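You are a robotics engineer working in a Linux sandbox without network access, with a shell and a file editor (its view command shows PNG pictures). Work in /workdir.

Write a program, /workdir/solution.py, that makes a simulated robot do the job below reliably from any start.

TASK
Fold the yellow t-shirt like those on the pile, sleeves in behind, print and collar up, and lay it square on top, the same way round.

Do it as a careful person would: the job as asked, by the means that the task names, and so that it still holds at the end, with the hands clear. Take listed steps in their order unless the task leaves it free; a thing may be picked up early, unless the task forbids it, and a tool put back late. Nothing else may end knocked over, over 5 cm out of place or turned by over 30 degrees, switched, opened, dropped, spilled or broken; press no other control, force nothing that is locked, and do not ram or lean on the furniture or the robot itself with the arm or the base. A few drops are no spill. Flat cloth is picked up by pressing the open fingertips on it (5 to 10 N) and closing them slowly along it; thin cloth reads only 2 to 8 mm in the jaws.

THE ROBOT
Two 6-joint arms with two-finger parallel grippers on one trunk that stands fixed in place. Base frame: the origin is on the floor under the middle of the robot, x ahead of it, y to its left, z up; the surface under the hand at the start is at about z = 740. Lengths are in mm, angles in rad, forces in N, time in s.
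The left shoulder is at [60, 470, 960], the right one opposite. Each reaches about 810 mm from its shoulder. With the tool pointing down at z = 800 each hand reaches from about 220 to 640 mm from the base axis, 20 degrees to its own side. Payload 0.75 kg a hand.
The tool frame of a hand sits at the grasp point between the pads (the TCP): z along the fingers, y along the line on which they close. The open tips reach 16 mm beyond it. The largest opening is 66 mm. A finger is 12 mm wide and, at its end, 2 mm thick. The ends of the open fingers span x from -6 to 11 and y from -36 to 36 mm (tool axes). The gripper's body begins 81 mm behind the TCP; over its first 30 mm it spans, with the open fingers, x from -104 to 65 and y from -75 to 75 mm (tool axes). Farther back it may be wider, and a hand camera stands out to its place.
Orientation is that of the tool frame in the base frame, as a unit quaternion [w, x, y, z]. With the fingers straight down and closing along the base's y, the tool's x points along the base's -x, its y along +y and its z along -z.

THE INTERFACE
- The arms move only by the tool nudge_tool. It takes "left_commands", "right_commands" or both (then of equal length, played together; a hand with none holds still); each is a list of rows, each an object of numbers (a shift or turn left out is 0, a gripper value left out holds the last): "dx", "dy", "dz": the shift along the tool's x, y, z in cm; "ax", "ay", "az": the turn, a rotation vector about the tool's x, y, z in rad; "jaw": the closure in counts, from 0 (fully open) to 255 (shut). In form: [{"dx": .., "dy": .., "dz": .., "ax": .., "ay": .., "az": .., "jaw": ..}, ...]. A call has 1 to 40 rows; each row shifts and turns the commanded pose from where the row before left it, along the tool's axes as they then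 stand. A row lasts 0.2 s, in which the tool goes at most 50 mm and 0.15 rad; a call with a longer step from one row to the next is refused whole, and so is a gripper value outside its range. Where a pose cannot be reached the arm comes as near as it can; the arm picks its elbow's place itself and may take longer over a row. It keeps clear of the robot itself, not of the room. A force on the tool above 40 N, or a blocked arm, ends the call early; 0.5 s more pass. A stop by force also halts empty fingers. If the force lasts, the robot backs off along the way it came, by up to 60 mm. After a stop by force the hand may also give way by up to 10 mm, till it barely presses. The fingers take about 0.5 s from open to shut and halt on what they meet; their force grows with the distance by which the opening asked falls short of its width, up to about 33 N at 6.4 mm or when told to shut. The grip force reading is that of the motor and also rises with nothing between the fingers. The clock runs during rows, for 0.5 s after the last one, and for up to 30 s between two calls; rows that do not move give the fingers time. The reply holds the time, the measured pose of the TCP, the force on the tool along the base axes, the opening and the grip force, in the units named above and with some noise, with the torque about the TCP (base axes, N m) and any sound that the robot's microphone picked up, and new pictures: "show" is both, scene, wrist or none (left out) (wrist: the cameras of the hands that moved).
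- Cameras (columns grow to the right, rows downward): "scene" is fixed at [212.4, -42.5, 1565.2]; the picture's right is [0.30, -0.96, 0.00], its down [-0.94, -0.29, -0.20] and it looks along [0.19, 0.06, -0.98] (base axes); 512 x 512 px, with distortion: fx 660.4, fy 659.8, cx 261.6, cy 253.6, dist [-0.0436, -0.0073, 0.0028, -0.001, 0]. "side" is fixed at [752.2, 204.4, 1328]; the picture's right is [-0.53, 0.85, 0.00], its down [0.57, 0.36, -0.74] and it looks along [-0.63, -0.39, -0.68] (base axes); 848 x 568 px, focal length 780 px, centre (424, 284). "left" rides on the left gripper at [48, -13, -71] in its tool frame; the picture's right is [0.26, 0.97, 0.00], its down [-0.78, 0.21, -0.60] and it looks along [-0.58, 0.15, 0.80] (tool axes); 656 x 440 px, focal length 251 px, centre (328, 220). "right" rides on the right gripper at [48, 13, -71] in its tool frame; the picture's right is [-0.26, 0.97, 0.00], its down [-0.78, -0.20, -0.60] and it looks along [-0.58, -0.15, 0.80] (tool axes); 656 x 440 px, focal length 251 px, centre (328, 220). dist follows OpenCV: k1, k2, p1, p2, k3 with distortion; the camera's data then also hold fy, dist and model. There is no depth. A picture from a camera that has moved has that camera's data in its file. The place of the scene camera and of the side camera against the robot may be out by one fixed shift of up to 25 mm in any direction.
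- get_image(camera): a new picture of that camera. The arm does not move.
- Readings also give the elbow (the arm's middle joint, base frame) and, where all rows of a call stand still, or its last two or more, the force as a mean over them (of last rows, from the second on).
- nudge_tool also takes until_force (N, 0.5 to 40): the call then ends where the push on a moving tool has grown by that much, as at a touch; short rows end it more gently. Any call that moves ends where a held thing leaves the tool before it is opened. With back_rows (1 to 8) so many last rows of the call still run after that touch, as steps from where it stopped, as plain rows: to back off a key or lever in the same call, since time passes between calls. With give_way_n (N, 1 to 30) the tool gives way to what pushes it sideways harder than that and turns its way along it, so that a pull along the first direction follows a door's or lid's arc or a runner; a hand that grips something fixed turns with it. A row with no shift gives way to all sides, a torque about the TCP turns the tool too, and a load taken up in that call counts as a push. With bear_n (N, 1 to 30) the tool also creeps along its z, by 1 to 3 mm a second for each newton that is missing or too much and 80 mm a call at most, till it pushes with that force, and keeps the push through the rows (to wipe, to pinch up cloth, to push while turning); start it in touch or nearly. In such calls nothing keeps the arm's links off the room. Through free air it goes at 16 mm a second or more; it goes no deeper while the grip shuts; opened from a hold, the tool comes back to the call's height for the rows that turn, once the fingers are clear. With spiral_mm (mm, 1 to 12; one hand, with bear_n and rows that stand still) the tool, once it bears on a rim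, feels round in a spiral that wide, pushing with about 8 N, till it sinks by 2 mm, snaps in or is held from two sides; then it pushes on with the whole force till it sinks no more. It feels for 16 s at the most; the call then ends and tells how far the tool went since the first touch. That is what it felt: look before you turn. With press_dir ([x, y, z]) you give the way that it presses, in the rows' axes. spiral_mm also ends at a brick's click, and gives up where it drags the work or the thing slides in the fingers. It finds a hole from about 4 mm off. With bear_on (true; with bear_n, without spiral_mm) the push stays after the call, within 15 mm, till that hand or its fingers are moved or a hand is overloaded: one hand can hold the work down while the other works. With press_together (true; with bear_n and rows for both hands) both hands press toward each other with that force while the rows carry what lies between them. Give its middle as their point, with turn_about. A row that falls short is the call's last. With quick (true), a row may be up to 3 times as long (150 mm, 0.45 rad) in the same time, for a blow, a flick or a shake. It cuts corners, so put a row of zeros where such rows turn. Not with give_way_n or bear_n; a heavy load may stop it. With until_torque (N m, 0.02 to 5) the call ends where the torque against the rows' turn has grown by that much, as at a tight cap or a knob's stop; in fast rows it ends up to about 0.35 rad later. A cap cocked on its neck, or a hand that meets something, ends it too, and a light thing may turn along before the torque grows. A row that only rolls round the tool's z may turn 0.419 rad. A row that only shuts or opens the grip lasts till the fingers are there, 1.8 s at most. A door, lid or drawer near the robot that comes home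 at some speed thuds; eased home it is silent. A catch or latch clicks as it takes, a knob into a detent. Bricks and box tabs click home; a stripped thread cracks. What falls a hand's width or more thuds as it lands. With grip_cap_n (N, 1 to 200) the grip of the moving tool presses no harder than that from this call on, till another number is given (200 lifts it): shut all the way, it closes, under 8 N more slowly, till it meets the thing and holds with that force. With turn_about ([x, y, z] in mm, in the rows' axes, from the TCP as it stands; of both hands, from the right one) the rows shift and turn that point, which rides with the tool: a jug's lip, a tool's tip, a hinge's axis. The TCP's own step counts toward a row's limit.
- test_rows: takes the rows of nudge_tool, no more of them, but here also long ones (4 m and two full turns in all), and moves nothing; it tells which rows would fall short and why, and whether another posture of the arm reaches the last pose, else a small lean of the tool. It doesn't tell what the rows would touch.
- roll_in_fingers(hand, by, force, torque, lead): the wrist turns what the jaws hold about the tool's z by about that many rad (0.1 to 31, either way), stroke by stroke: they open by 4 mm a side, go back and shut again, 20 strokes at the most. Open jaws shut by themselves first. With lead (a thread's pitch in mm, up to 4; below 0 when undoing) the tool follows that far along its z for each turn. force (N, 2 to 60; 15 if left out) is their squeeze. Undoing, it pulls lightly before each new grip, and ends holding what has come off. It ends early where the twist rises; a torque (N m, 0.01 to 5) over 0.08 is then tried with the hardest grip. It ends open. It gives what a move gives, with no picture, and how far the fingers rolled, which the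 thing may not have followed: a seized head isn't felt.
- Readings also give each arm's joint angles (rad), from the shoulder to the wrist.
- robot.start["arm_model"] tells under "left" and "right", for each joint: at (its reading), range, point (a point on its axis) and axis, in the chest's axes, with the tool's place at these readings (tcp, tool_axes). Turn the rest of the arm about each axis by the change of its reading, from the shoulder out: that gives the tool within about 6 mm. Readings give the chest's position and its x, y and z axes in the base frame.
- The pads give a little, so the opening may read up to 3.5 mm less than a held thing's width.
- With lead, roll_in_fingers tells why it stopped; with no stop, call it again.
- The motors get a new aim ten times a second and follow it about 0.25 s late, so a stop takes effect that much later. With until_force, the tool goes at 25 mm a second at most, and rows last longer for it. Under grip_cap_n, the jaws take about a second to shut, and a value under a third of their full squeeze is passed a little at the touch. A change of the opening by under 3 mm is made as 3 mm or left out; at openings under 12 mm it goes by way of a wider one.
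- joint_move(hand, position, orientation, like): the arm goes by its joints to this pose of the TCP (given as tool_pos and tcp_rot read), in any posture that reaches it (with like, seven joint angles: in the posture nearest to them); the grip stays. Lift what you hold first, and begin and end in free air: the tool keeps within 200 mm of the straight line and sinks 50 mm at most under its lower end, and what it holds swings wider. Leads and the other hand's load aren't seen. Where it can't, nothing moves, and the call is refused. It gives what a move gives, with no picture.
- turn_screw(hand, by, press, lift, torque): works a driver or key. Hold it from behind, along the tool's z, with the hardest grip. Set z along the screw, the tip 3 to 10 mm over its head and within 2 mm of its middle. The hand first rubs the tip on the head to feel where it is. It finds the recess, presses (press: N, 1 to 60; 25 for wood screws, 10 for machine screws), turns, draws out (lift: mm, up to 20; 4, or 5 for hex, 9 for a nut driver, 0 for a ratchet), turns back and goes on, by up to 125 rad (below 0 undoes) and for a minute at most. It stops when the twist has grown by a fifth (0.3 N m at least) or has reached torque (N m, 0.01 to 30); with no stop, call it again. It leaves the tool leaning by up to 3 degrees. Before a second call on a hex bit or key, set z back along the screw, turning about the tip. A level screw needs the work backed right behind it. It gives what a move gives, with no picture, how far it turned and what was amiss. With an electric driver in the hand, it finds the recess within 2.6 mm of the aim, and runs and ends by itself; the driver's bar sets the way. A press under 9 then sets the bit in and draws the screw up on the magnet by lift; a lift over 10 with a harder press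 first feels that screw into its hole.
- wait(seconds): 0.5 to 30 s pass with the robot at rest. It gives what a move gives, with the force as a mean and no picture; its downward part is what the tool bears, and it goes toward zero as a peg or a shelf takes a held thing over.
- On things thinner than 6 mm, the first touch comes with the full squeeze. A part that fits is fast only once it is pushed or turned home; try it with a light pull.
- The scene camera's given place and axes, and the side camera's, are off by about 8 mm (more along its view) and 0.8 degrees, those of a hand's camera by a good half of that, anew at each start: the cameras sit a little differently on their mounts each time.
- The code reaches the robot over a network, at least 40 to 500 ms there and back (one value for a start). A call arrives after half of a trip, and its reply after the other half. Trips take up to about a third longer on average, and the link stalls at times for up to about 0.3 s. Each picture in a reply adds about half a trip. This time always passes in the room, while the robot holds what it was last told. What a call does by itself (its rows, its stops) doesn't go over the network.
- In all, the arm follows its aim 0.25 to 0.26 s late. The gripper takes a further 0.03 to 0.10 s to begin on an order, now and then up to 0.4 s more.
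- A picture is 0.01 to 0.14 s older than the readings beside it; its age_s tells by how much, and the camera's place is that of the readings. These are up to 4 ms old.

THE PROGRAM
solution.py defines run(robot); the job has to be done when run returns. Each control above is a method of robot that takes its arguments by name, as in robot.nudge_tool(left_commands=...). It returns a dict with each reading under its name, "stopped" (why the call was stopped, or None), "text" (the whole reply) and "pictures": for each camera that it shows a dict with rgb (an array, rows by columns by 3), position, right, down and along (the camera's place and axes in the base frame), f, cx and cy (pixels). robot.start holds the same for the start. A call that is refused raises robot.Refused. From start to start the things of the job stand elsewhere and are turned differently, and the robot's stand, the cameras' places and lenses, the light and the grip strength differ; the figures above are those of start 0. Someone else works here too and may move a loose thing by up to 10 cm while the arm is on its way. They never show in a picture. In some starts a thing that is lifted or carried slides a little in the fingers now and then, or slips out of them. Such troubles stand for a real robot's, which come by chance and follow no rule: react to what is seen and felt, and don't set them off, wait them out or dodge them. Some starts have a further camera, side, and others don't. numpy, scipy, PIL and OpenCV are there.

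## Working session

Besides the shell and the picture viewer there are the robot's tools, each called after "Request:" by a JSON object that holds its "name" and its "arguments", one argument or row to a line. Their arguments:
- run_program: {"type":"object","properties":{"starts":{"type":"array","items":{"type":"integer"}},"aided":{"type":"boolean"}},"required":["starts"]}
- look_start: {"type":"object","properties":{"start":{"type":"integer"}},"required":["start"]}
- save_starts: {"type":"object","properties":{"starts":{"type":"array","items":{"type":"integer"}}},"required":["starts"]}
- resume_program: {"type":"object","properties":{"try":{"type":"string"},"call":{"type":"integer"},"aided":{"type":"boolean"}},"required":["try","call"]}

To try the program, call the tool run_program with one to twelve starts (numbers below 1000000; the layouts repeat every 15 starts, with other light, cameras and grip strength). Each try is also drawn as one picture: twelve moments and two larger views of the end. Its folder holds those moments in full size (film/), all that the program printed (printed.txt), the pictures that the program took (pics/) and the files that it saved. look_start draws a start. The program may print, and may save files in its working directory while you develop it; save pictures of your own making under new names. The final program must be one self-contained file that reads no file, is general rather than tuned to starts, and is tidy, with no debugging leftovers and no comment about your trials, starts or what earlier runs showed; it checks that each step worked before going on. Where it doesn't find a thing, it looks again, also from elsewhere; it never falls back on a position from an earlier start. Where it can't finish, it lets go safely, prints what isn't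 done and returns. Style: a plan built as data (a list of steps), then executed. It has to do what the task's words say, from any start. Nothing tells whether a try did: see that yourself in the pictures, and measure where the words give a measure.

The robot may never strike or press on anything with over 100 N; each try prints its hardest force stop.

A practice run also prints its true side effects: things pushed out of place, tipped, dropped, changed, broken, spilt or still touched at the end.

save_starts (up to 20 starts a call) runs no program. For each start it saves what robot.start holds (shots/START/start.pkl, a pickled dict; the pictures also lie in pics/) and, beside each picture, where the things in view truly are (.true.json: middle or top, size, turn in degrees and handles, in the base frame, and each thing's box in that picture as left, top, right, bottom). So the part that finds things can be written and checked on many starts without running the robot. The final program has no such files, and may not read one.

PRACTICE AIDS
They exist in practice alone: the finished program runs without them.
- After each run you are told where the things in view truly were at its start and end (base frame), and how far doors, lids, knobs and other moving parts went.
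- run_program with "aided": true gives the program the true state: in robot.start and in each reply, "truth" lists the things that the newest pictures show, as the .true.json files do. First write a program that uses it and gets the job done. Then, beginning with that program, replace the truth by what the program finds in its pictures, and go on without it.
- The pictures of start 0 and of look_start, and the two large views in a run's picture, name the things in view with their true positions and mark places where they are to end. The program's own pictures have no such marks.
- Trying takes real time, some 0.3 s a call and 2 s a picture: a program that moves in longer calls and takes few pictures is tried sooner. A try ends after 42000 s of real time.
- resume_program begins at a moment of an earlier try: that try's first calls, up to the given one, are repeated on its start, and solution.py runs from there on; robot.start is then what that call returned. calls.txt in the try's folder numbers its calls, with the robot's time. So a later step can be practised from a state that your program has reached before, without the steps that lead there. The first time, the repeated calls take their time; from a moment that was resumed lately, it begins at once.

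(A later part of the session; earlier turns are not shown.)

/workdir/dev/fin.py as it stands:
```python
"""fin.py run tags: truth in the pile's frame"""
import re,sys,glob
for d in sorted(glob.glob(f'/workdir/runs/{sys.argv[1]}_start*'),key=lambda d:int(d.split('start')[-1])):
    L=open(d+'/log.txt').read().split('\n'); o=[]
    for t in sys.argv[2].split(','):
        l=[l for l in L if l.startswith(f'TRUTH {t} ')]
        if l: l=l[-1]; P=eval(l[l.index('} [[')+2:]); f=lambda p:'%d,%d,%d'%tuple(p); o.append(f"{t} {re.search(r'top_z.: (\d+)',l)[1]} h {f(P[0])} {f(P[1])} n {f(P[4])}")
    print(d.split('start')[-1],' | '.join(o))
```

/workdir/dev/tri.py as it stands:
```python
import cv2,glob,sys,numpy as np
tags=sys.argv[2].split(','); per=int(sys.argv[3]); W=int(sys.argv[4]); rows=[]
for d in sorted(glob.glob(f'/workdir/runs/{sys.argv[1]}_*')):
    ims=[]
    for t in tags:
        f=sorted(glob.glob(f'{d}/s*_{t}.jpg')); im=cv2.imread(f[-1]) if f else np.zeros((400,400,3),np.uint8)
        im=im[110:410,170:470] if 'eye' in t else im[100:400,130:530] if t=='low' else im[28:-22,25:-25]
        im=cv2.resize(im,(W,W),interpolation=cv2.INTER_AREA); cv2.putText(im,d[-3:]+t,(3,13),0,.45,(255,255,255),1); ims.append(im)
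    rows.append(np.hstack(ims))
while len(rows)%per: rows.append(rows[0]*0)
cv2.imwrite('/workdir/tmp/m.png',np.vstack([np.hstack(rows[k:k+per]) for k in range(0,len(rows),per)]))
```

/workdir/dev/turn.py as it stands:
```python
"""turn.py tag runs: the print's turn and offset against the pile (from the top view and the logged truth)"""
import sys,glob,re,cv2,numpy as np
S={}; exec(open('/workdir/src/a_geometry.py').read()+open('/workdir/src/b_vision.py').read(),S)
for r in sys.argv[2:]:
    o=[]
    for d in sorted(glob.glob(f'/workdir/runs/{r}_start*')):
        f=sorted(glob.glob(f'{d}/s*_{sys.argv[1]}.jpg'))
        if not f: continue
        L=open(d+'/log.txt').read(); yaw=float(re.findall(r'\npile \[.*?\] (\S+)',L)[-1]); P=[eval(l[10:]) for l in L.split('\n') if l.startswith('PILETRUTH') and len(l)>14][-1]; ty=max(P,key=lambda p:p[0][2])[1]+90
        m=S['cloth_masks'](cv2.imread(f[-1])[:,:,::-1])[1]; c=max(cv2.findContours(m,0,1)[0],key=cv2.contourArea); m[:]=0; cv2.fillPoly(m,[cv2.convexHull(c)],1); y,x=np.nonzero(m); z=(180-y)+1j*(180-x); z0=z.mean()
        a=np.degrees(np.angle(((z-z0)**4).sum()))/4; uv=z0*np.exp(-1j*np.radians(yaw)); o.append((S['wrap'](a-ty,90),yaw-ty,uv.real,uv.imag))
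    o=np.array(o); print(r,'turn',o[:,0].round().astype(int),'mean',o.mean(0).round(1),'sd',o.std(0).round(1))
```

Request:
{"name": "run_program", "arguments": {
  "starts": [465,466,467,468,469,470,471,473,474,475,476,479],
  "aided": true
}}

```text
start 465: the program ran to its end; ended at 602 s after 353 calls; force stops 0; side effects: none; picture: runs/042_start465/film.png
truly, at the start (base frame, mm): yellow t-shirt middle [450.0, 47.0, 742.0], its own corners (two of the hem, then the upper outer ends) [[217.0, -118.0, 742.0], [220.0, 215.0, 742.0], [567.0, 298.0, 743.0], [563.0, -207.0, 743.0]], the middle of its top edge [653.0, 45.0, 742.0], 100% lying open; folded yellow t-shirt middle [393.0, -441.0, 792.0], turned -79.0 degrees; folded yellow t-shirt middle [405.0, -435.0, 771.0], turned -78.0 degrees; folded yellow t-shirt middle [398.0, -431.0, 750.0], turned -81.0 degrees
truly, at the end (base frame, mm): yellow t-shirt middle [380.0, -440.0, 815.0], its own corners (two of the hem, then the upper outer ends) [[476.0, -372.0, 806.0], [495.0, -462.0, 811.0], [405.0, -393.0, 832.0], [407.0, -477.0, 815.0]], the middle of its top edge [489.0, -419.0, 804.0], 28% lying open; folded yellow t-shirt middle [393.0, -441.0, 792.0], turned -79.0 degrees; folded yellow t-shirt middle [405.0, -435.0, 771.0], turned -78.0 degrees; folded yellow t-shirt middle [398.0, -431.0, 750.0], turned -81.0 degrees

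start 466: the program ran to its end; ended at 569 s after 351 calls; force stops 0; side effects: none; picture: runs/042_start466/film.png
truly, at the start (base frame, mm): yellow t-shirt middle [427.0, -38.0, 742.0], its own corners (two of the hem, then the upper outer ends) [[200.0, -210.0, 742.0], [192.0, 123.0, 742.0], [536.0, 217.0, 743.0], [548.0, -287.0, 743.0]], the middle of its top edge [630.0, -33.0, 742.0], 100% lying open; folded yellow t-shirt middle [373.0, -454.0, 792.0], turned -113.0 degrees; folded yellow t-shirt middle [380.0, -459.0, 771.0], turned -112.0 degrees; folded yellow t-shirt middle [376.0, -449.0, 750.0], turned -114.0 degrees
truly, at the end (base frame, mm): yellow t-shirt middle [362.0, -444.0, 815.0], its own corners (two of the hem, then the upper outer ends) [[480.0, -430.0, 807.0], [438.0, -495.0, 810.0], [395.0, -436.0, 815.0], [357.0, -500.0, 812.0]], the middle of its top edge [472.0, -484.0, 804.0], 27% lying open; folded yellow t-shirt middle [373.0, -454.0, 792.0], turned -113.0 degrees; folded yellow t-shirt middle [380.0, -459.0, 771.0], turned -112.0 degrees; folded yellow t-shirt middle [376.0, -449.0, 750.0], turned -114.0 degrees

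start 467: the program ran to its end; ended at 519 s after 346 calls; force stops 0; side effects: none; picture: runs/042_start467/film.png
truly, at the start (base frame, mm): yellow t-shirt middle [441.0, -34.0, 742.0], its own corners (two of the hem, then the upper outer ends) [[199.0, -184.0, 742.0], [221.0, 148.0, 742.0], [573.0, 210.0, 743.0], [538.0, -293.0, 743.0]], the middle of its top edge [643.0, -47.0, 742.0], 100% lying open; folded yellow t-shirt middle [368.0, -488.0, 792.0], turned -88.0 degrees; folded yellow t-shirt middle [380.0, -488.0, 771.0], turned -87.0 degrees; folded yellow t-shirt middle [373.0, -484.0, 750.0], turned -89.0 degrees
truly, at the end (base frame, mm): yellow t-shirt middle [353.0, -484.0, 816.0], its own corners (two of the hem, then the upper outer ends) [[450.0, -434.0, 810.0], [460.0, -535.0, 812.0], [383.0, -457.0, 833.0], [387.0, -520.0, 817.0]], the middle of its top edge [456.0, -472.0, 805.0], 27% lying open; folded yellow t-shirt middle [367.0, -488.0, 792.0], turned -88.0 degrees; folded yellow t-shirt middle [380.0, -488.0, 771.0], turned -87.0 degrees; folded yellow t-shirt middle [373.0, -484.0, 750.0], turned -89.0 degrees

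start 468: the program ran to its end; ended at 524 s after 357 calls; force stops 0; side effects: none; picture: runs/042_start468/film.png
truly, at the start (base frame, mm): yellow t-shirt middle [462.0, 154.0, 742.0], its own corners (two of the hem, then the upper outer ends) [[279.0, -65.0, 742.0], [196.0, 257.0, 742.0], [510.0, 426.0, 743.0], [636.0, -62.0, 743.0]], the middle of its top edge [658.0, 204.0, 742.0], 100% lying open; folded yellow t-shirt middle [412.0, -341.0, 792.0], turned -100.0 degrees; folded yellow t-shirt middle [421.0, -351.0, 771.0], turned -99.0 degrees; folded yellow t-shirt middle [416.0, -345.0, 750.0], turned -101.0 degrees
truly, at the end (base frame, mm): yellow t-shirt middle [404.0, -349.0, 818.0], its own corners (two of the hem, then the upper outer ends) [[522.0, -313.0, 811.0], [474.0, -432.0, 804.0], [420.0, -322.0, 833.0], [420.0, -395.0, 808.0]], the middle of its top edge [493.0, -350.0, 804.0], 26% lying open; folded yellow t-shirt middle [412.0, -341.0, 792.0], turned -100.0 degrees; folded yellow t-shirt middle [421.0, -351.0, 771.0], turned -99.0 degrees; folded yellow t-shirt middle [416.0, -345.0, 750.0], turned -101.0 degrees

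start 469: the program ran to its end; ended at 520 s after 357 calls; force stops 0; side effects: none; picture: runs/042_start469/film.png
truly, at the start (base frame, mm): yellow t-shirt middle [470.0, 106.0, 742.0], its own corners (two of the hem, then the upper outer ends) [[233.0, -53.0, 742.0], [244.0, 280.0, 742.0], [593.0, 354.0, 743.0], [576.0, -150.0, 743.0]], the middle of its top edge [673.0, 99.0, 742.0], 100% lying open; folded yellow t-shirt middle [351.0, -304.0, 792.0], turned -88.0 degrees; folded yellow t-shirt middle [364.0, -303.0, 771.0], turned -87.0 degrees; folded yellow t-shirt middle [357.0, -300.0, 750.0], turned -89.0 degrees
truly, at the end (base frame, mm): yellow t-shirt middle [337.0, -303.0, 817.0], its own corners (two of the hem, then the upper outer ends) [[428.0, -254.0, 813.0], [406.0, -351.0, 817.0], [386.0, -281.0, 833.0], [376.0, -352.0, 823.0]], the middle of its top edge [449.0, -300.0, 812.0], 26% lying open; folded yellow t-shirt middle [351.0, -304.0, 792.0], turned -88.0 degrees; folded yellow t-shirt middle [364.0, -303.0, 771.0], turned -87.0 degrees; folded yellow t-shirt middle [357.0, -300.0, 750.0], turned -89.0 degrees

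start 470: the program ran to its end; ended at 533 s after 372 calls; force stops 0; side effects: none; picture: runs/042_start470/film.png
truly, at the start (base frame, mm): yellow t-shirt middle [414.0, -38.0, 742.0], its own corners (two of the hem, then the upper outer ends) [[180.0, -201.0, 742.0], [185.0, 132.0, 742.0], [533.0, 212.0, 743.0], [525.0, -292.0, 743.0]], the middle of its top edge [617.0, -42.0, 742.0], 100% lying open; folded yellow t-shirt middle [323.0, -476.0, 792.0], turned -89.0 degrees; folded yellow t-shirt middle [336.0, -476.0, 771.0], turned -88.0 degrees; folded yellow t-shirt middle [328.0, -472.0, 750.0], turned -90.0 degrees
truly, at the end (base frame, mm): yellow t-shirt middle [320.0, -479.0, 814.0], its own corners (two of the hem, then the upper outer ends) [[424.0, -435.0, 804.0], [392.0, -527.0, 807.0], [347.0, -451.0, 831.0], [348.0, -518.0, 823.0]], the middle of its top edge [432.0, -465.0, 813.0], 32% lying open; folded yellow t-shirt middle [323.0, -476.0, 792.0], turned -89.0 degrees; folded yellow t-shirt middle [336.0, -476.0, 771.0], turned -88.0 degrees; folded yellow t-shirt middle [328.0, -472.0, 750.0], turned -90.0 degrees
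Gave up: the step's check keeps failing. Not done: leave it neat, with no crease in the print.

start 471: the program ran to its end; ended at 510 s after 350 calls; force stops 0; side effects: none; picture: runs/042_start471/film.png
truly, at the start (base frame, mm): yellow t-shirt middle [427.0, -68.0, 742.0], its own corners (two of the hem, then the upper outer ends) [[196.0, -235.0, 742.0], [195.0, 98.0, 742.0], [542.0, 185.0, 743.0], [542.0, -320.0, 743.0]], the middle of its top edge [630.0, -68.0, 742.0], 100% lying open; folded yellow t-shirt middle [437.0, -528.0, 792.0], turned -115.0 degrees; folded yellow t-shirt middle [444.0, -531.0, 771.0], turned -114.0 degrees; folded yellow t-shirt middle [440.0, -522.0, 750.0], turned -117.0 degrees
truly, at the end (base frame, mm): yellow t-shirt middle [428.0, -520.0, 816.0], its own corners (two of the hem, then the upper outer ends) [[529.0, -543.0, 807.0], [453.0, -605.0, 804.0], [480.0, -493.0, 823.0], [433.0, -569.0, 819.0]], the middle of its top edge [529.0, -568.0, 814.0], 27% lying open; folded yellow t-shirt middle [437.0, -528.0, 792.0], turned -115.0 degrees; folded yellow t-shirt middle [444.0, -531.0, 771.0], turned -114.0 degrees; folded yellow t-shirt middle [440.0, -522.0, 750.0], turned -117.0 degrees

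start 473: the program ran to its end; ended at 596 s after 353 calls; force stops 0; side effects: none; picture: runs/042_start473/film.png
truly, at the start (base frame, mm): yellow t-shirt middle [439.0, 106.0, 742.0], its own corners (two of the hem, then the upper outer ends) [[205.0, -57.0, 742.0], [211.0, 276.0, 742.0], [559.0, 356.0, 743.0], [549.0, -149.0, 743.0]], the middle of its top edge [642.0, 102.0, 742.0], 100% lying open; folded yellow t-shirt middle [465.0, -332.0, 792.0], turned -69.0 degrees; folded yellow t-shirt middle [476.0, -333.0, 771.0], turned -68.0 degrees; folded yellow t-shirt middle [469.0, -328.0, 750.0], turned -70.0 degrees
truly, at the end (base frame, mm): yellow t-shirt middle [463.0, -337.0, 816.0], its own corners (two of the hem, then the upper outer ends) [[550.0, -250.0, 808.0], [548.0, -329.0, 807.0], [488.0, -293.0, 832.0], [502.0, -372.0, 825.0]], the middle of its top edge [564.0, -297.0, 804.0], 27% lying open; folded yellow t-shirt middle [465.0, -333.0, 792.0], turned -69.0 degrees; folded yellow t-shirt middle [476.0, -333.0, 771.0], turned -68.0 degrees; folded yellow t-shirt middle [469.0, -328.0, 750.0], turned -70.0 degrees

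start 474: the program ran to its end; ended at 602 s after 353 calls; force stops 0; side effects: none; picture: runs/042_start474/film.png
truly, at the start (base frame, mm): yellow t-shirt middle [429.0, 23.0, 742.0], its own corners (two of the hem, then the upper outer ends) [[181.0, -117.0, 742.0], [217.0, 214.0, 742.0], [569.0, 261.0, 742.0], [515.0, -240.0, 743.0]], the middle of its top edge [631.0, 1.0, 742.0], 100% lying open; folded yellow t-shirt middle [339.0, -400.0, 792.0], turned -69.0 degrees; folded yellow t-shirt middle [350.0, -401.0, 771.0], turned -68.0 degrees; folded yellow t-shirt middle [342.0, -396.0, 750.0], turned -70.0 degrees
truly, at the end (base frame, mm): yellow t-shirt middle [335.0, -403.0, 816.0], its own corners (two of the hem, then the upper outer ends) [[418.0, -315.0, 809.0], [418.0, -403.0, 804.0], [358.0, -361.0, 832.0], [372.0, -433.0, 817.0]], the middle of its top edge [440.0, -367.0, 804.0], 27% lying open; folded yellow t-shirt middle [339.0, -400.0, 792.0], turned -69.0 degrees; folded yellow t-shirt middle [350.0, -401.0, 771.0], turned -68.0 degrees; folded yellow t-shirt middle [342.0, -396.0, 750.0], turned -70.0 degrees

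start 475: the program ran to its end; ended at 632 s after 348 calls; force stops 0; side effects: none; picture: runs/042_start475/film.png
truly, at the start (base frame, mm): yellow t-shirt middle [447.0, 139.0, 742.0], its own corners (two of the hem, then the upper outer ends) [[228.0, -43.0, 742.0], [204.0, 289.0, 742.0], [544.0, 399.0, 743.0], [580.0, -104.0, 743.0]], the middle of its top edge [649.0, 154.0, 742.0], 100% lying open; folded yellow t-shirt middle [399.0, -294.0, 792.0], turned -95.0 degrees; folded yellow t-shirt middle [409.0, -300.0, 771.0], turned -94.0 degrees; folded yellow t-shirt middle [403.0, -296.0, 750.0], turned -96.0 degrees
truly, at the end (base frame, mm): yellow t-shirt middle [392.0, -291.0, 816.0], its own corners (two of the hem, then the upper outer ends) [[491.0, -260.0, 809.0], [489.0, -318.0, 812.0], [423.0, -239.0, 825.0], [416.0, -339.0, 813.0]], the middle of its top edge [507.0, -287.0, 813.0], 27% lying open; folded yellow t-shirt middle [399.0, -294.0, 792.0], turned -95.0 degrees; folded yellow t-shirt middle [409.0, -300.0, 771.0], turned -94.0 degrees; folded yellow t-shirt middle [403.0, -296.0, 750.0], turned -96.0 degrees
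!! ['grab', 'pinch', 'g'] stopped in row 3 (left hand): the held thing left the tool; the commanded pose is now the

start 476: the program ran to its end; ended at 626 s after 348 calls; force stops 0; side effects: none; picture: runs/042_start476/film.png
truly, at the start (base frame, mm): yellow t-shirt middle [459.0, 93.0, 742.0], its own corners (two of the hem, then the upper outer ends) [[229.0, -75.0, 742.0], [227.0, 258.0, 742.0], [572.0, 346.0, 743.0], [576.0, -159.0, 743.0]], the middle of its top edge [662.0, 94.0, 742.0], 100% lying open; folded yellow t-shirt middle [421.0, -396.0, 792.0], turned -105.0 degrees; folded yellow t-shirt middle [430.0, -405.0, 771.0], turned -103.0 degrees; folded yellow t-shirt middle [425.0, -396.0, 750.0], turned -106.0 degrees
truly, at the end (base frame, mm): yellow t-shirt middle [413.0, -388.0, 815.0], its own corners (two of the hem, then the upper outer ends) [[523.0, -359.0, 809.0], [487.0, -481.0, 804.0], [456.0, -372.0, 828.0], [423.0, -445.0, 817.0]], the middle of its top edge [525.0, -412.0, 806.0], 29% lying open; folded yellow t-shirt middle [421.0, -396.0, 792.0], turned -105.0 degrees; folded yellow t-shirt middle [430.0, -405.0, 771.0], turned -103.0 degrees; folded yellow t-shirt middle [425.0, -396.0, 750.0], turned -106.0 degrees

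start 479: the program ran to its end; ended at 491 s after 355 calls; force stops 0; side effects: none; picture: runs/042_start479/film.png
truly, at the start (base frame, mm): yellow t-shirt middle [462.0, 153.0, 742.0], its own corners (two of the hem, then the upper outer ends) [[276.0, -63.0, 742.0], [198.0, 261.0, 742.0], [515.0, 425.0, 743.0], [632.0, -65.0, 743.0]], the middle of its top edge [659.0, 201.0, 742.0], 100% lying open; folded yellow t-shirt middle [461.0, -300.0, 792.0], turned -97.0 degrees; folded yellow t-shirt middle [471.0, -308.0, 771.0], turned -96.0 degrees; folded yellow t-shirt middle [465.0, -303.0, 750.0], turned -99.0 degrees
truly, at the end (base frame, mm): yellow t-shirt middle [454.0, -303.0, 816.0], its own corners (two of the hem, then the upper outer ends) [[560.0, -286.0, 808.0], [524.0, -350.0, 804.0], [489.0, -266.0, 819.0], [471.0, -355.0, 816.0]], the middle of its top edge [566.0, -311.0, 814.0], 27% lying open; folded yellow t-shirt middle [461.0, -300.0, 792.0], turned -97.0 degrees; folded yellow t-shirt middle [471.0, -308.0, 771.0], turned -96.0 degrees; folded yellow t-shirt middle [465.0, -303.0, 750.0], turned -99.0 degrees
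```

```bash
cd /workdir && ls && ls runs | tail -5 && wc -l src/*.py && cat dev/v42.py
```

```text
dev
mk.sh
pics
runs
shots
solution.py
src
src_v1
src_v2
src_v3
start0
tmp
042_start473
042_start474
042_start475
042_start476
042_start479
  248 src/a_geometry.py
  252 src/b_vision.py
  283 src/c_body.py
  450 src/d_job.py
 1233 total
VARIANTS={}
def setup(v): pass
def lifting_course(height):
    return [(0,0,10,0,10),(0,0,30,0,8),(-5,0,60,0,5),(-25,0,100,0,0),(-55,0,140,0,0),(-85,0,175,0,0),(-100,0,205,0,0),(-100,-5,215,0,0),(-95,-45,230,10,0),(-50,-170,height,50,0)]
def _hang(b,r,paths,*a,**k):
    j=JOB[0]
    if getattr(j,'tag','')=='end' and list(paths)==['right'] and b.holds('right') and b.arms['right'].opening<15:
        p=b.actual('right'); t=[t for t in b.robot.truth or [] if t['name']=='yellow t-shirt']
        if t: P=np.array(t[0]['own_corners']+[t[0]['neck'],t[0]['centre']]); log('HANG',p[:4].round().astype(int).tolist(),np.c_[Frame(p,p[3]-90).local(P),P[:,2]-p[2]].round().astype(int).tolist())
wrapm(Body,'play',None,_hang)
_carry=Body.carry
def carry(b,paths,**k):
    if JOB[0].tag=='end' and k.get('step')==20: k['piece']=3
    _carry(b,paths,**k)
Body.carry=carry
```

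```bash
cd /workdir && OMP_NUM_THREADS=1 python3 dev/tri.py 042 half,end,mid 3 175; python3 dev/turn.py mid 042; python3 dev/fin.py 042 half,end,mid
```

```text
042 turn [ 1  4  5 -1  4  1 -1  2 -1  5  3  4] mean [  2.2   1.  -25.7  -0.8] sd [2.2 0.8 5.3 4.5]
465 half 788 h 214,-27,745 209,25,744 n 215,1,742 | end 848 h 212,49,806 212,-43,811 n 219,1,804 | mid 836 h 210,50,806 212,-42,811 n 214,1,804
466 half 775 h 205,-35,747 192,15,743 n 206,0,742 | end 845 h 199,53,806 185,-22,811 n 216,-4,804 | mid 840 h 198,54,807 184,-23,810 n 211,0,804
467 half 779 h 209,-1,743 189,66,749 n 205,4,742 | end 844 h 198,51,809 206,-50,812 n 204,10,804 | mid 838 h 199,50,810 203,-52,812 n 203,11,805
468 half 785 h 207,-52,746 193,43,746 n 205,-7,742 | end 859 h 214,37,811 182,-87,804 n 190,-4,804 | mid 849 h 214,37,811 182,-87,804 n 190,-4,804
469 half 783 h 191,-46,747 153,73,750 n 214,-5,742 | end 846 h 191,45,813 164,-50,817 n 208,-2,812 | mid 845 h 190,44,813 161,-51,817 n 208,-3,812
470 half 782 h 206,-19,744 160,46,750 n 220,-7,742 | end 868 h 215,38,804 179,-53,807 n 220,7,813 | mid 839 h 215,38,804 179,-53,807 n 221,7,813
471 half 776 h 199,-1,744 165,82,752 n 207,0,742 | end 849 h 204,27,807 161,-61,804 n 215,1,812 | mid 839 h 204,27,807 162,-61,804 n 215,5,814
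473 half 781 h 205,-9,745 177,45,748 n 208,-6,742 | end 849 h 221,43,808 189,-29,806 n 219,-7,804 | mid 839 h 220,43,808 190,-30,807 n 216,-6,804
474 half 782 h 212,-25,743 187,18,743 n 207,-2,742 | end 848 h 207,48,809 172,-34,804 n 212,-7,804 | mid 839 h 207,49,809 175,-32,804 n 209,-7,804
475 half 787 h 198,-4,746 187,42,749 n 211,-2,742 | end 847 h 209,41,808 210,-18,811 n 233,13,810 | mid 834 h 208,40,809 209,-18,812 n 225,14,813
476 half 786 h 197,-40,746 182,58,760 n 201,-2,742 | end 851 h 195,54,811 187,-73,804 n 211,4,808 | mid 838 h 194,54,809 187,-73,804 n 208,3,806
479 half 778 h 211,-23,744 152,78,751 n 205,-1,742 | end 841 h 208,27,807 180,-41,804 n 219,1,814 | mid 840 h 209,27,808 180,-41,804 n 217,3,814
```

View /workdir/tmp/m.png

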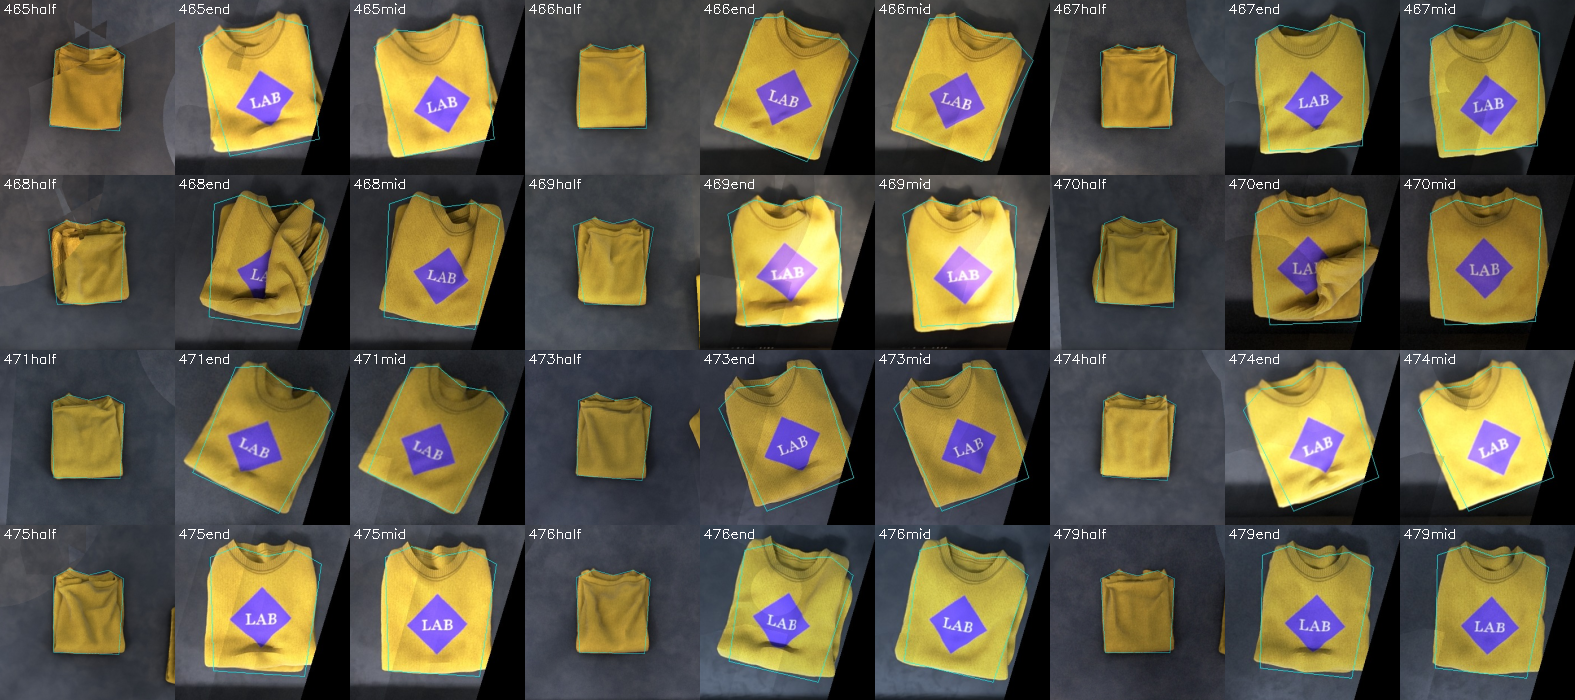

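```bash
cd /workdir && cat src/d_job.py
```

```text
# ---------------------------------------------------------------- folding

FOLD_LINE = 92.0  # the sides are folded in this far from the shirt's middle line
NEAR, FAR = 1, -1  # the shirt's sides, while it lies with its collar to the robot's left
ONE_SIDE_IN = np.minimum(SHIRT, (np.inf, FOLD_LINE + 6))
# What each hand folds of a side: from and to which u, and up to which v it counts as folded in.
PARTS = {"left": (250, 400, FOLD_LINE + 40), "right": (15, 45, FOLD_LINE + 25)}
# How each hand folds its part: how far short of the mirrored place it ends, how high, its twist,
# and how far it goes toward the hem.
Swing = namedtuple("Swing", "short rise twist drift")
SWINGS = {NEAR: {"left": Swing(63, 6, -65, 0), "right": Swing(0, 6, 0, 12)},
          FAR: {"left": Swing(51, 16, 65, 0), "right": Swing(13, 6, 0, 2)}}
# Laying the shirt down draws it to the right and turns it, so it is aimed off by this much.
AIM_ASIDE, AIM_TURN = 5.0, -2.0
# Where the laid shirt is held down, and which way it is drawn smooth from there.
TO_FOLD = [(70, 0, 180), (62, 42, 150), (62, -42, -150)]
TO_SIDES = [(145, -18, 90), (145, 18, -90)]
NEAT = 25.0   # by so much the folded shirt's size and edges may differ from the pile's
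WHOLE = 0.86  # a print that looks smaller than this share of the one below is creased or covered


def arc(start, reach, rise, twist):
    """The path of an edge that is folded over to the place that lies reach from its start."""
    path, span, across = [], np.linalg.norm(reach), heading(reach)
    for share in np.arange(1, 19) / 18:
        cos, sin = np.cos(np.pi * share), np.sin(np.pi * share)
        height = 0.425 * span * (0.6 * sin + 0.4 * (1 - abs(cos))) + share * rise
        tilt = -share * (start[4:] + 30 * unit(across + twist / 2))
        path.append(start + pose(reach * (1 - cos) / 2, height, twist * (1 - cos) / 2, tilt))
    return path + path[-1:]


def hem_course(end):
    """How the hem goes to the collar, as (distance along the strip, height). It first draws the
    strip nearer, so that the collar is within reach."""
    back = [(0, 20), (0, 45), (-5, 70), (-20, 95), (-40, 118), (-55, 132), (-67, 140)]
    over = [(-45, 150), (-15, 157), (15, 162), (45, 165)]
    down = [(70 + (end - 70) * np.sin(angle), 22 + 143 * np.cos(angle) * (0.75 + 0.25 * np.cos(angle)))
            for angle in np.linspace(0, np.pi / 2, 11)]
    return back + over + down + down[-1:]


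def lifting_course(height):
    """How the folded shirt is peeled off the table by its fold: (along it, across, height, turn, dip)."""
    return [(0, 0, 10, 0, 10), (3, 0, 30, 0, 8), (10, -3, 60, 3, 5), (18, -10, 100, 10, 0),
            (22, -25, 140, 22, 0), (22, -55, 180, 35, 0), (20, -100, 225, 48, 0), (15, -170, height, 65, 0)]


def laying_course(hanging):
    """How a hanging shirt is laid on the pile, as (distance short of its place, height). Its end
    is drawn in over the pile's edge; a last push from beyond its place spreads the collar."""
    down = [(hanging + 44, hanging + 25), (hanging + 44, hanging + 5)]
    slope = np.linspace((hanging + 38, hanging - 22), (-3, 20), 13)
    return [*down, *slope, (-14, 17), *np.linspace((-21, 15), (28, 14), 5), (28, 14)]


class Job:
    """What is known of the shirt and the pile, and what the plan's steps do with them."""

    def __init__(self, robot):
        self.body = Body(robot)
        self.frame = None     # where the shirt lies
        self.outline = SHIRT  # its shape
        self.box = None       # its measures, once both sides are in
        self.map = None       # how it looks, as long as nothing has touched it
        self.pile = None      # the pile as it was without the shirt
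        self.laid = None      # and with the shirt on it

    # ---- looking

    def middle(self):
        return self.frame.world(middle_of(self.outline))

    def mapped(self, views):
        found = Map(views, self.middle(), 410)
        if self.pile:
            found.known &= found.xy[..., 1] > self.pile.box.middle()[1] + 145
            found.cloth &= found.known
        return found

    def search(self, outline):
        return self.map.search(outline, self.frame.yaw + np.arange(-32, 33, 4))

    def seen_flat(self, outline):
        """Take the shirt's place from the map, if it shows the shirt's unfolded part."""
        unfolded = outline[:, 1].max() - 65
        frame, agreeing = self.map.fit(SHIRT, self.search(outline), MIDDLE, lambda uv: uv[:, 1] < unfolded)
        if agreeing < 0.6 or self.map.filled(frame.world(outline)) < 0.8:
            return False
        self.frame = frame
        return True

    def seen_folded(self, size):
        """Take the shirt's place and shape from the map, if it shows it folded to about this size."""
        box = self.map.box(size, self.search(size.polygon()))
        if not box or abs(box.length - size.length) > 35 or abs(box.width - size.width) > 35:
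            return False
        self.frame, self.outline, self.box = box.frame, box.polygon(), box
        return True

    def seen_as_it_was(self):
        return self.seen_folded(self.box) if self.box else self.seen_flat(self.outline)

    def observe(self, *shapes):
        """Which of the tests for a shape is the first to find the shirt. Looks from more places if need be."""
        views = []
        for places in (LOOK, LOOK_ROUND):
            if self.map is None or views:
                views += self.body.look(self.middle(), places)
                self.map = self.mapped(views)
            for number, seen in enumerate(shapes):
                if seen():
                    return number
        raise Trouble("the shirt is not to be seen lying in a shape that can be worked on")

    def lying_out(self, frame, side):
        """The outermost point of each hand's part of a side, where that is not folded in."""
        u, v = (frame.local(self.map.edge()) * (1, side)).T
        points = {}
        for hand, (low, high, limit) in PARTS.items():
            out = np.flatnonzero((u > low) & (u < high) & (v > limit) & (v < 320))
            if len(out) > 8:
                k = out[v[out].argmax()]
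                points[hand] = frame.world((u[k], side * v[k]))
        return points

    def approach(self, goals, **options):
        """Go above the cloth and make sure that it has not been moved meanwhile. Gives the views."""
        self.body.travel(goals, **options)
        views = {name: self.body.view(name) for name in [*goals, "scene"]}
        before, self.map = self.map, None
        if before and before.differs(views.values()):
            if before.differs(self.body.look(self.middle())):
                raise Trouble("the shirt has been moved")
            self.body.travel(goals, **options)
        return views

    def survey_pile(self, places):
        """The pile, looked for at one place after the other, or None."""
        for place in places:
            views = self.body.look(np.array(place), LOOK_AHEAD, ["right"])
            patch = Map(views, place, 300, TABLE + 60).print_patch()
            pile = patch and pile_in(views + self.body.look(patch.middle, LOOK_HIGH, ["right"]), patch.middle)
            if pile:
                return pile
        return None

    # ---- handling

    def aimed(self, grip, view, top, at_corner):
        """The grip, put right by how the cloth's edge lies in a close view. Away from a corner the
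        view tells nothing about the place along the edge."""
        spot, inward = self.frame.local(grip.edge), unit(grip.inward)
        close, agreeing = Map([view], grip.edge, 170, top, step=1.0).fit(
            self.outline, self.frame, spot, lambda uv: np.linalg.norm(uv - spot, axis=1) < (100 if at_corner else 60))
        if agreeing < 0.75:
            return grip
        if at_corner:
            return grip._replace(edge=close.world(spot), inward=grip.inward + close.yaw - self.frame.yaw)
        return grip._replace(edge=grip.edge + inward * ((close.world(spot) - grip.edge) @ inward))

    def grab(self, grips, top, at_corner=True):
        """Pinch the cloth at the grips. A hand that misses it tries again farther in, and then
        goes by the map for its place along the edge."""
        body = self.body
        for _ in range(3):
            views = self.approach({hand: body.grip_pose(hand, grip, 815) for hand, grip in grips.items()}, clear=815)
            body.pinch({hand: self.aimed(grip, views[hand], top, at_corner) for hand, grip in grips.items()}, top)
            grips = {hand: grip._replace(outside=grip.outside - 4)
                     for hand, grip in grips.items() if not body.holds(hand)}
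            if not grips:
                return
            at_corner = False
            body.hold(grips, [30])
            body.shift(grips, z=50)
        raise Trouble("the fingers do not get hold of the cloth")

    # ---- the steps, each followed by its check

    def find_shirt(self):
        """Find the flat shirt, and learn from its outline where the hands and cameras truly are."""
        body = self.body
        for place in [(440, 40), (480, 200), (480, -120)]:
            views = body.look(np.array(place))
            frame = Map(views, place, 460, step=4).search(SHIRT, range(-180, 180, 4))
            views += body.look(frame.world(MIDDLE), LOOK_ROUND)
            frame, agreeing = calibrate(views, body.arms, body.mounts, frame)
            if agreeing > 0.85:
                self.frame = frame
                return

    def shirt_is_found(self):
        return self.frame is not None

    def make_room(self):
        self.body.travel({"left": REST["left"]})

    def pile_is_found(self):
        known = [self.pile.patch.middle] if self.pile else []
        found = self.survey_pile(known + [(400, -400), (420, -600), (560, -300)])
        self.pile = found or self.pile
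        return found is not None

    def goal_of(self, place):
        """The frame that a place stands for, kept clear of the pile."""
        (x, y), yaw = place.middle, place.yaw
        half_span = np.abs(Frame.placing(middle_of(self.outline), (0, 0), yaw).world(self.outline)[:, 1]).max()
        return Frame.placing(middle_of(self.outline), (x, max(y, self.pile.box.middle()[1] + half_span + 187)), yaw)

    def stations(self, goal, pivot, spots):
        """The frames that the shirt is slid through. Pulled along the line through the hands
        before and after a wide turn, the unfolded cloth stays flat."""
        frame = self.frame
        if self.outline is not SHIRT or not 30 < abs(wrap(goal.yaw - frame.yaw)) < 150:
            return [frame, goal]
        line = unit(heading(spots["left"] - spots["right"]))
        legs = np.linalg.solve(np.c_[line @ frame.axes, line @ goal.axes], goal.world(pivot) - frame.world(pivot))
        turning = goal.world(pivot - np.clip(legs[1], -60, 0) * line)
        return [frame, Frame.placing(pivot, turning, frame.yaw), Frame.placing(pivot, turning, goal.yaw), goal]

    def slide_to(self, place):
        """Press on the shirt with both hands and slide it to the place, unless it is there.
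        A hand that would be too near the beam presses farther from it."""
        if self.is_at(place):
            return
        goal, pivot = self.goal_of(place), np.array(place.pivot)
        spots = {hand: np.array(spot, float) for hand, spot in place.spots.items()}
        for _ in range(20):
            paths = self.body.sliding_paths(self.stations(goal, pivot, spots), pivot, spots, place.top)
            cramped = [hand for hand, path in paths.items() if path[0][0] < BEAM_FACE + 27 or path[0][4] < -25]
            if not cramped:
                break
            for hand in cramped:
                spots[hand] += self.frame.axes @ (6, 0)
        self.approach({hand: shifted(path[0], z=45) for hand, path in paths.items()})
        self.body.slide(paths)
        self.frame = goal

    def is_at(self, place):
        self.observe(self.seen_as_it_was)
        goal = self.goal_of(place)
        off = np.linalg.norm(goal.world(middle_of(self.outline)) - self.middle())
        return off < 30 and abs(wrap(goal.yaw - self.frame.yaw)) < 8

    def fold_side(self, side):
        """The left hand takes the cuff and the right hand the hem's corner, and both fold them in."""
        frame, mirror, across = self.frame, np.array([1, side]), self.frame.yaw - 90 * side
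        usual = {"left": Grip(frame.world((0.2 * CUFF_LOW + 0.8 * CUFF_HIGH) * mirror),
                              frame.yaw + side * (heading(CUFF_HIGH - CUFF_LOW) - 90), 10, 28, 5, -90),
                 "right": Grip(frame.world((HEM_CORNER + (19, 0)) * mirror), across, 9, 28, 5, 90)}
        edge, grips, swings = self.map.edge(), {}, {}
        for hand, outermost in self.lying_out(frame, side).items():
            grips[hand], swings[hand] = usual[hand], SWINGS[side][hand]
            if np.linalg.norm(edge - usual[hand].edge, axis=1).min() > 25:
                grips[hand] = usual[hand]._replace(edge=outermost, inward=across)
                swings[hand] = swings[hand]._replace(short=14, twist=0)
        if not grips:
            return
        self.grab(grips, CLOTH)
        paths = {}
        for hand, (short, rise, twist, drift) in swings.items():
            span = 2 * (side * frame.local(grips[hand].edge)[1] - FOLD_LINE) - short
            reach = span * unit(across) - drift * unit(frame.yaw)
            paths[hand] = self.body.arms[hand].eased_path(arc(self.body.actual(hand), reach, rise, twist))
        self.body.carry(paths, early=11)
        self.body.let_go({hand: np.zeros(2) for hand in paths})

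    def side_is_in(self, side):
        if side == NEAR:
            self.observe(lambda: self.seen_flat(ONE_SIDE_IN))
            self.outline = SHIRT if self.lying_out(self.frame, side) else ONE_SIDE_IN
            return self.outline is ONE_SIDE_IN
        return self.observe(self.seen_as_strip, self.seen_as_it_was) == 0

    def seen_as_strip(self):
        frame = self.search(STRIP.polygon())
        return not self.lying_out(frame, FAR) and not self.lying_out(frame, NEAR) and self.seen_folded(STRIP)

    def fold_in_half(self):
        """Both hands take the hem and lay it on the collar."""
        body, strip = self.body, self.box
        u, v = strip.frame.local(self.map.edge()).T
        shoulders = v[(np.abs(u - strip.length + 50) < 25) & (np.abs(v) < strip.width / 2 + 40)]
        collar = strip.frame.world((strip.length - 50, np.percentile(shoulders, [10, 90]).mean()))
        half = max((strip.width - strip.flare) / 2 - 20, 66)
        grips = {hand: Grip(strip.frame.world((0, side * half)), strip.frame.yaw, 10, 37, 8, -90 * side, lean=24)
                 for hand, side in SIDE.items()}
        self.grab(grips, CLOTH + 1.5)
        starts = {hand: body.actual(hand) for hand in HANDS}
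        between = np.mean(list(starts.values()), 0)[:2]
        course, paths = Frame(between, heading(collar - between)), {}
        for hand, start in starts.items():
            taut = (SIDE[hand] * (half + 2) - course.local(start)[1]) * course.axes[1]
            path = [shifted(start, distance * unit(course.yaw), height)
                    + min(k / 3, 1) * pose(taut, 0, 0, -8 * unit(course.yaw))
                    for k, (distance, height) in enumerate(hem_course(strip.length - 200))]
            paths[hand] = body.arms[hand].eased_path(path)
        body.carry({hand: path[:7] for hand, path in paths.items()}, early=3, piece=7)
        body.carry({hand: path[7:] for hand, path in paths.items()})
        body.let_go({hand: 16 * unit(course.yaw) for hand in HANDS})

    def is_in_half(self):
        return self.observe(lambda: self.seen_folded(PACKET), self.seen_as_it_was) == 0

    def pile_below(self, hover):
        """The pile, shifted if its print, seen past the hanging shirt, is not where it was."""
        box, top, patch = self.pile
        for offset in [(0, -35), (60, -35), (0, 40)]:
            self.body.carry({"right": [self.body.arms["right"].eased(shifted(hover, offset, 10))] * 2}, step=18)
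            seen = Map([self.body.view("right")], patch.middle, 170, top).print_patch()
            if seen and seen.area > 0.75 * patch.area:
                shift = seen.middle - patch.middle
                if np.linalg.norm(shift) > 25:
                    return Pile(box._replace(frame=Frame(box.frame.origin + shift, box.frame.yaw)), top, seen)
                break
        return self.pile

    def lay_on_pile(self):
        """The right hand lifts the shirt by its fold, turns it round and lays it down print up."""
        body, arm = self.body, self.body.arms["right"]
        self.observe(self.seen_as_it_was)
        self.make_room()
        packet = self.box
        fold = Grip(packet.frame.world((0, -4)), packet.frame.yaw, 6, OPEN, 10, -90, scoop=24)
        self.grab({"right": fold}, CLOTH + 6.5, at_corner=False)
        start = body.actual("right")
        bite, aside = packet.frame.local(start)
        hanging, held = packet.length - bite, Frame(start, packet.frame.yaw)
        yaw = start[3] + 180 + wrap(self.pile.box.frame.yaw + AIM_TURN - packet.frame.yaw)

        def eased(hand_pose):
            return arm.eased(hand_pose, (hand_pose[3] + 90, hand_pose[3] - 90))

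        def laying_path():
            box, top, _ = self.pile
            aim = Frame.placing((packet.length / 2 - bite, aside), box.frame.world((box.length / 2, AIM_ASIDE)),
                                box.frame.yaw + AIM_TURN)
            room = np.linalg.norm(aim.origin - arm.shoulder[:2]) - NEAREST
            return [eased(pose(aim.world((max(distance, -room), 0)), top + 4 + height, yaw))
                    for distance, height in laying_course(hanging)]

        lift = [eased(pose(held.world((u, v)), start[2] + height, start[3] + turned, dip * unit(held.yaw + turned)))
                for u, v, height, turned, dip in lifting_course(self.pile.top + hanging + 29 - start[2])]
        body.carry({"right": lift[:4]}, step=18)
        body.carry({"right": lift[4:]}, step=20)
        hover = laying_path()[0]
        body.carry({"right": [pose((430, min(hover[1], -260)), hover[2], (lift[-1][3] + yaw) / 2)]}, step=18)
        self.pile = self.pile_below(hover)
        path = laying_path()
        body.carry({"right": path[:1] * 2}, step=18)
        body.carry({"right": path[1:]}, piece=4, step=25)
        room = np.linalg.norm(path[-1][:2] - arm.shoulder[:2]) - NEAREST
        body.let_go({"right": -np.clip(room, 0, 35) * unit(self.pile.box.frame.yaw)})

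    def is_on_pile(self):
        """Whether the pile has grown by a shirt with its print up."""
        self.laid = self.survey_pile([self.pile.patch.middle])
        if self.laid and self.laid.top > self.pile.top + 9:
            return True
        self.observe(self.seen_as_it_was)
        return False

    def on_pile(self, u, v, height):
        return np.r_[self.pile.box.frame.world((u, v)), self.pile.top + height]

    def print_shown(self):
        return self.laid.patch.area / self.pile.patch.area if self.laid else 0

    def stretch(self, places):
        for u, v, way in places:
            self.body.stretch("right", self.on_pile(u, v, 20), self.pile.box.frame.yaw + way)

    def smooth(self):
        """Brush back the corners of the fold, in case they stand up, and draw the top flat."""
        for side in (1, -1):
            self.body.brush("right", self.on_pile(95, -25 * side, 52), self.on_pile(15, 100 * side, 42))
        self.stretch(TO_FOLD)

    def uncrease(self):
        """Draw the print out to both sides, unless it shows whole."""
        if self.print_shown() < WHOLE:
            self.stretch(TO_SIDES)
            self.laid = self.survey_pile([self.pile.patch.middle])

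    def is_neat(self):
        """Whether the print shows whole, where that below it is, and the edges lie on those of the pile."""
        if self.print_shown() < WHOLE:
            return False
        old, new = self.pile, self.laid
        shift = np.abs(old.box.frame.axes @ (new.box.middle() - old.box.middle()))
        growth = np.abs([new.box.length - old.box.length, new.box.width - old.box.width])
        return max(*(shift + growth / 2), np.linalg.norm(new.patch.middle - old.patch.middle)) < NEAT


# ---------------------------------------------------------------- the plan

# Where the shirt's middle is slid to and how it is turned there, the spots on it that the hands
# press on, the point that it turns about, and the height of its top.
Place = namedtuple("Place", "middle yaw spots pivot top")
SIDE_ON = Place((510, 100), 90, {"right": (30, -100), "left": (355, 155)}, (210, -45), CLOTH)
NEARER = Place((326, 150), 90, {"right": (50, 60), "left": (400, 55)}, MIDDLE, CLOTH + 3.5)
HEM_FIRST = Place((508, 9), 1, {"right": (40, -50), "left": (365, 65)}, MIDDLE, CLOTH + 5.5)

# Where a step's check fails, the plan is taken up again back steps earlier, till its goes are spent.
Step = namedtuple("Step", "what act check args back goes", defaults=((), 0, 4))
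PLAN = [
    Step("find the shirt", Job.find_shirt, Job.shirt_is_found),
    Step("find the pile", Job.make_room, Job.pile_is_found),
    Step("turn the shirt side-on", Job.slide_to, Job.is_at, (SIDE_ON,)),
    Step("fold the near side and sleeve in", Job.fold_side, Job.side_is_in, (NEAR,), back=1),
    Step("draw the shirt nearer", Job.slide_to, Job.is_at, (NEARER,)),
    Step("fold the far side and sleeve in", Job.fold_side, Job.side_is_in, (FAR,), back=1),
    Step("turn the hem to the robot", Job.slide_to, Job.is_at, (HEM_FIRST,)),
    Step("fold the hem up to the collar", Job.fold_in_half, Job.is_in_half, back=1),
    Step("look at the pile again", Job.make_room, Job.pile_is_found),
    Step("lay the shirt on the pile", Job.lay_on_pile, Job.is_on_pile, back=1),
    Step("smooth it out", Job.smooth, Job.is_on_pile, goes=1),
    Step("leave it neat, with no crease in the print", Job.uncrease, Job.is_neat, goes=2),
]


def attempt(job, step):
    """One go at a step. Its check looks at what has come of it, even if it broke off."""
    try:
        step.act(job, *step.args)
    except Trouble as trouble:
        print(f"Broke off the step '{step.what}': {trouble}.")
        job.map = None
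        job.body.free()
    return step.check(job, *step.args)


def run(robot):
    job, index, failures = Job(robot), 0, Counter()
    try:
        while index < len(PLAN):
            if attempt(job, PLAN[index]):
                index += 1
                continue
            failures[index] += 1
            if failures[index] == PLAN[index].goes:
                raise Trouble("the step's check keeps failing")
            index -= PLAN[index].back
    except Exception as trouble:  # whatever it is, the hands still have to let go
        print(f"Gave up: {trouble}. Not done: " + "; ".join(step.what for step in PLAN[index:]) + ".")
    try:
        job.body.free()
        job.body.travel(REST)
    except Trouble as trouble:
        print(f"The hands are not back at rest: {trouble}.")
```

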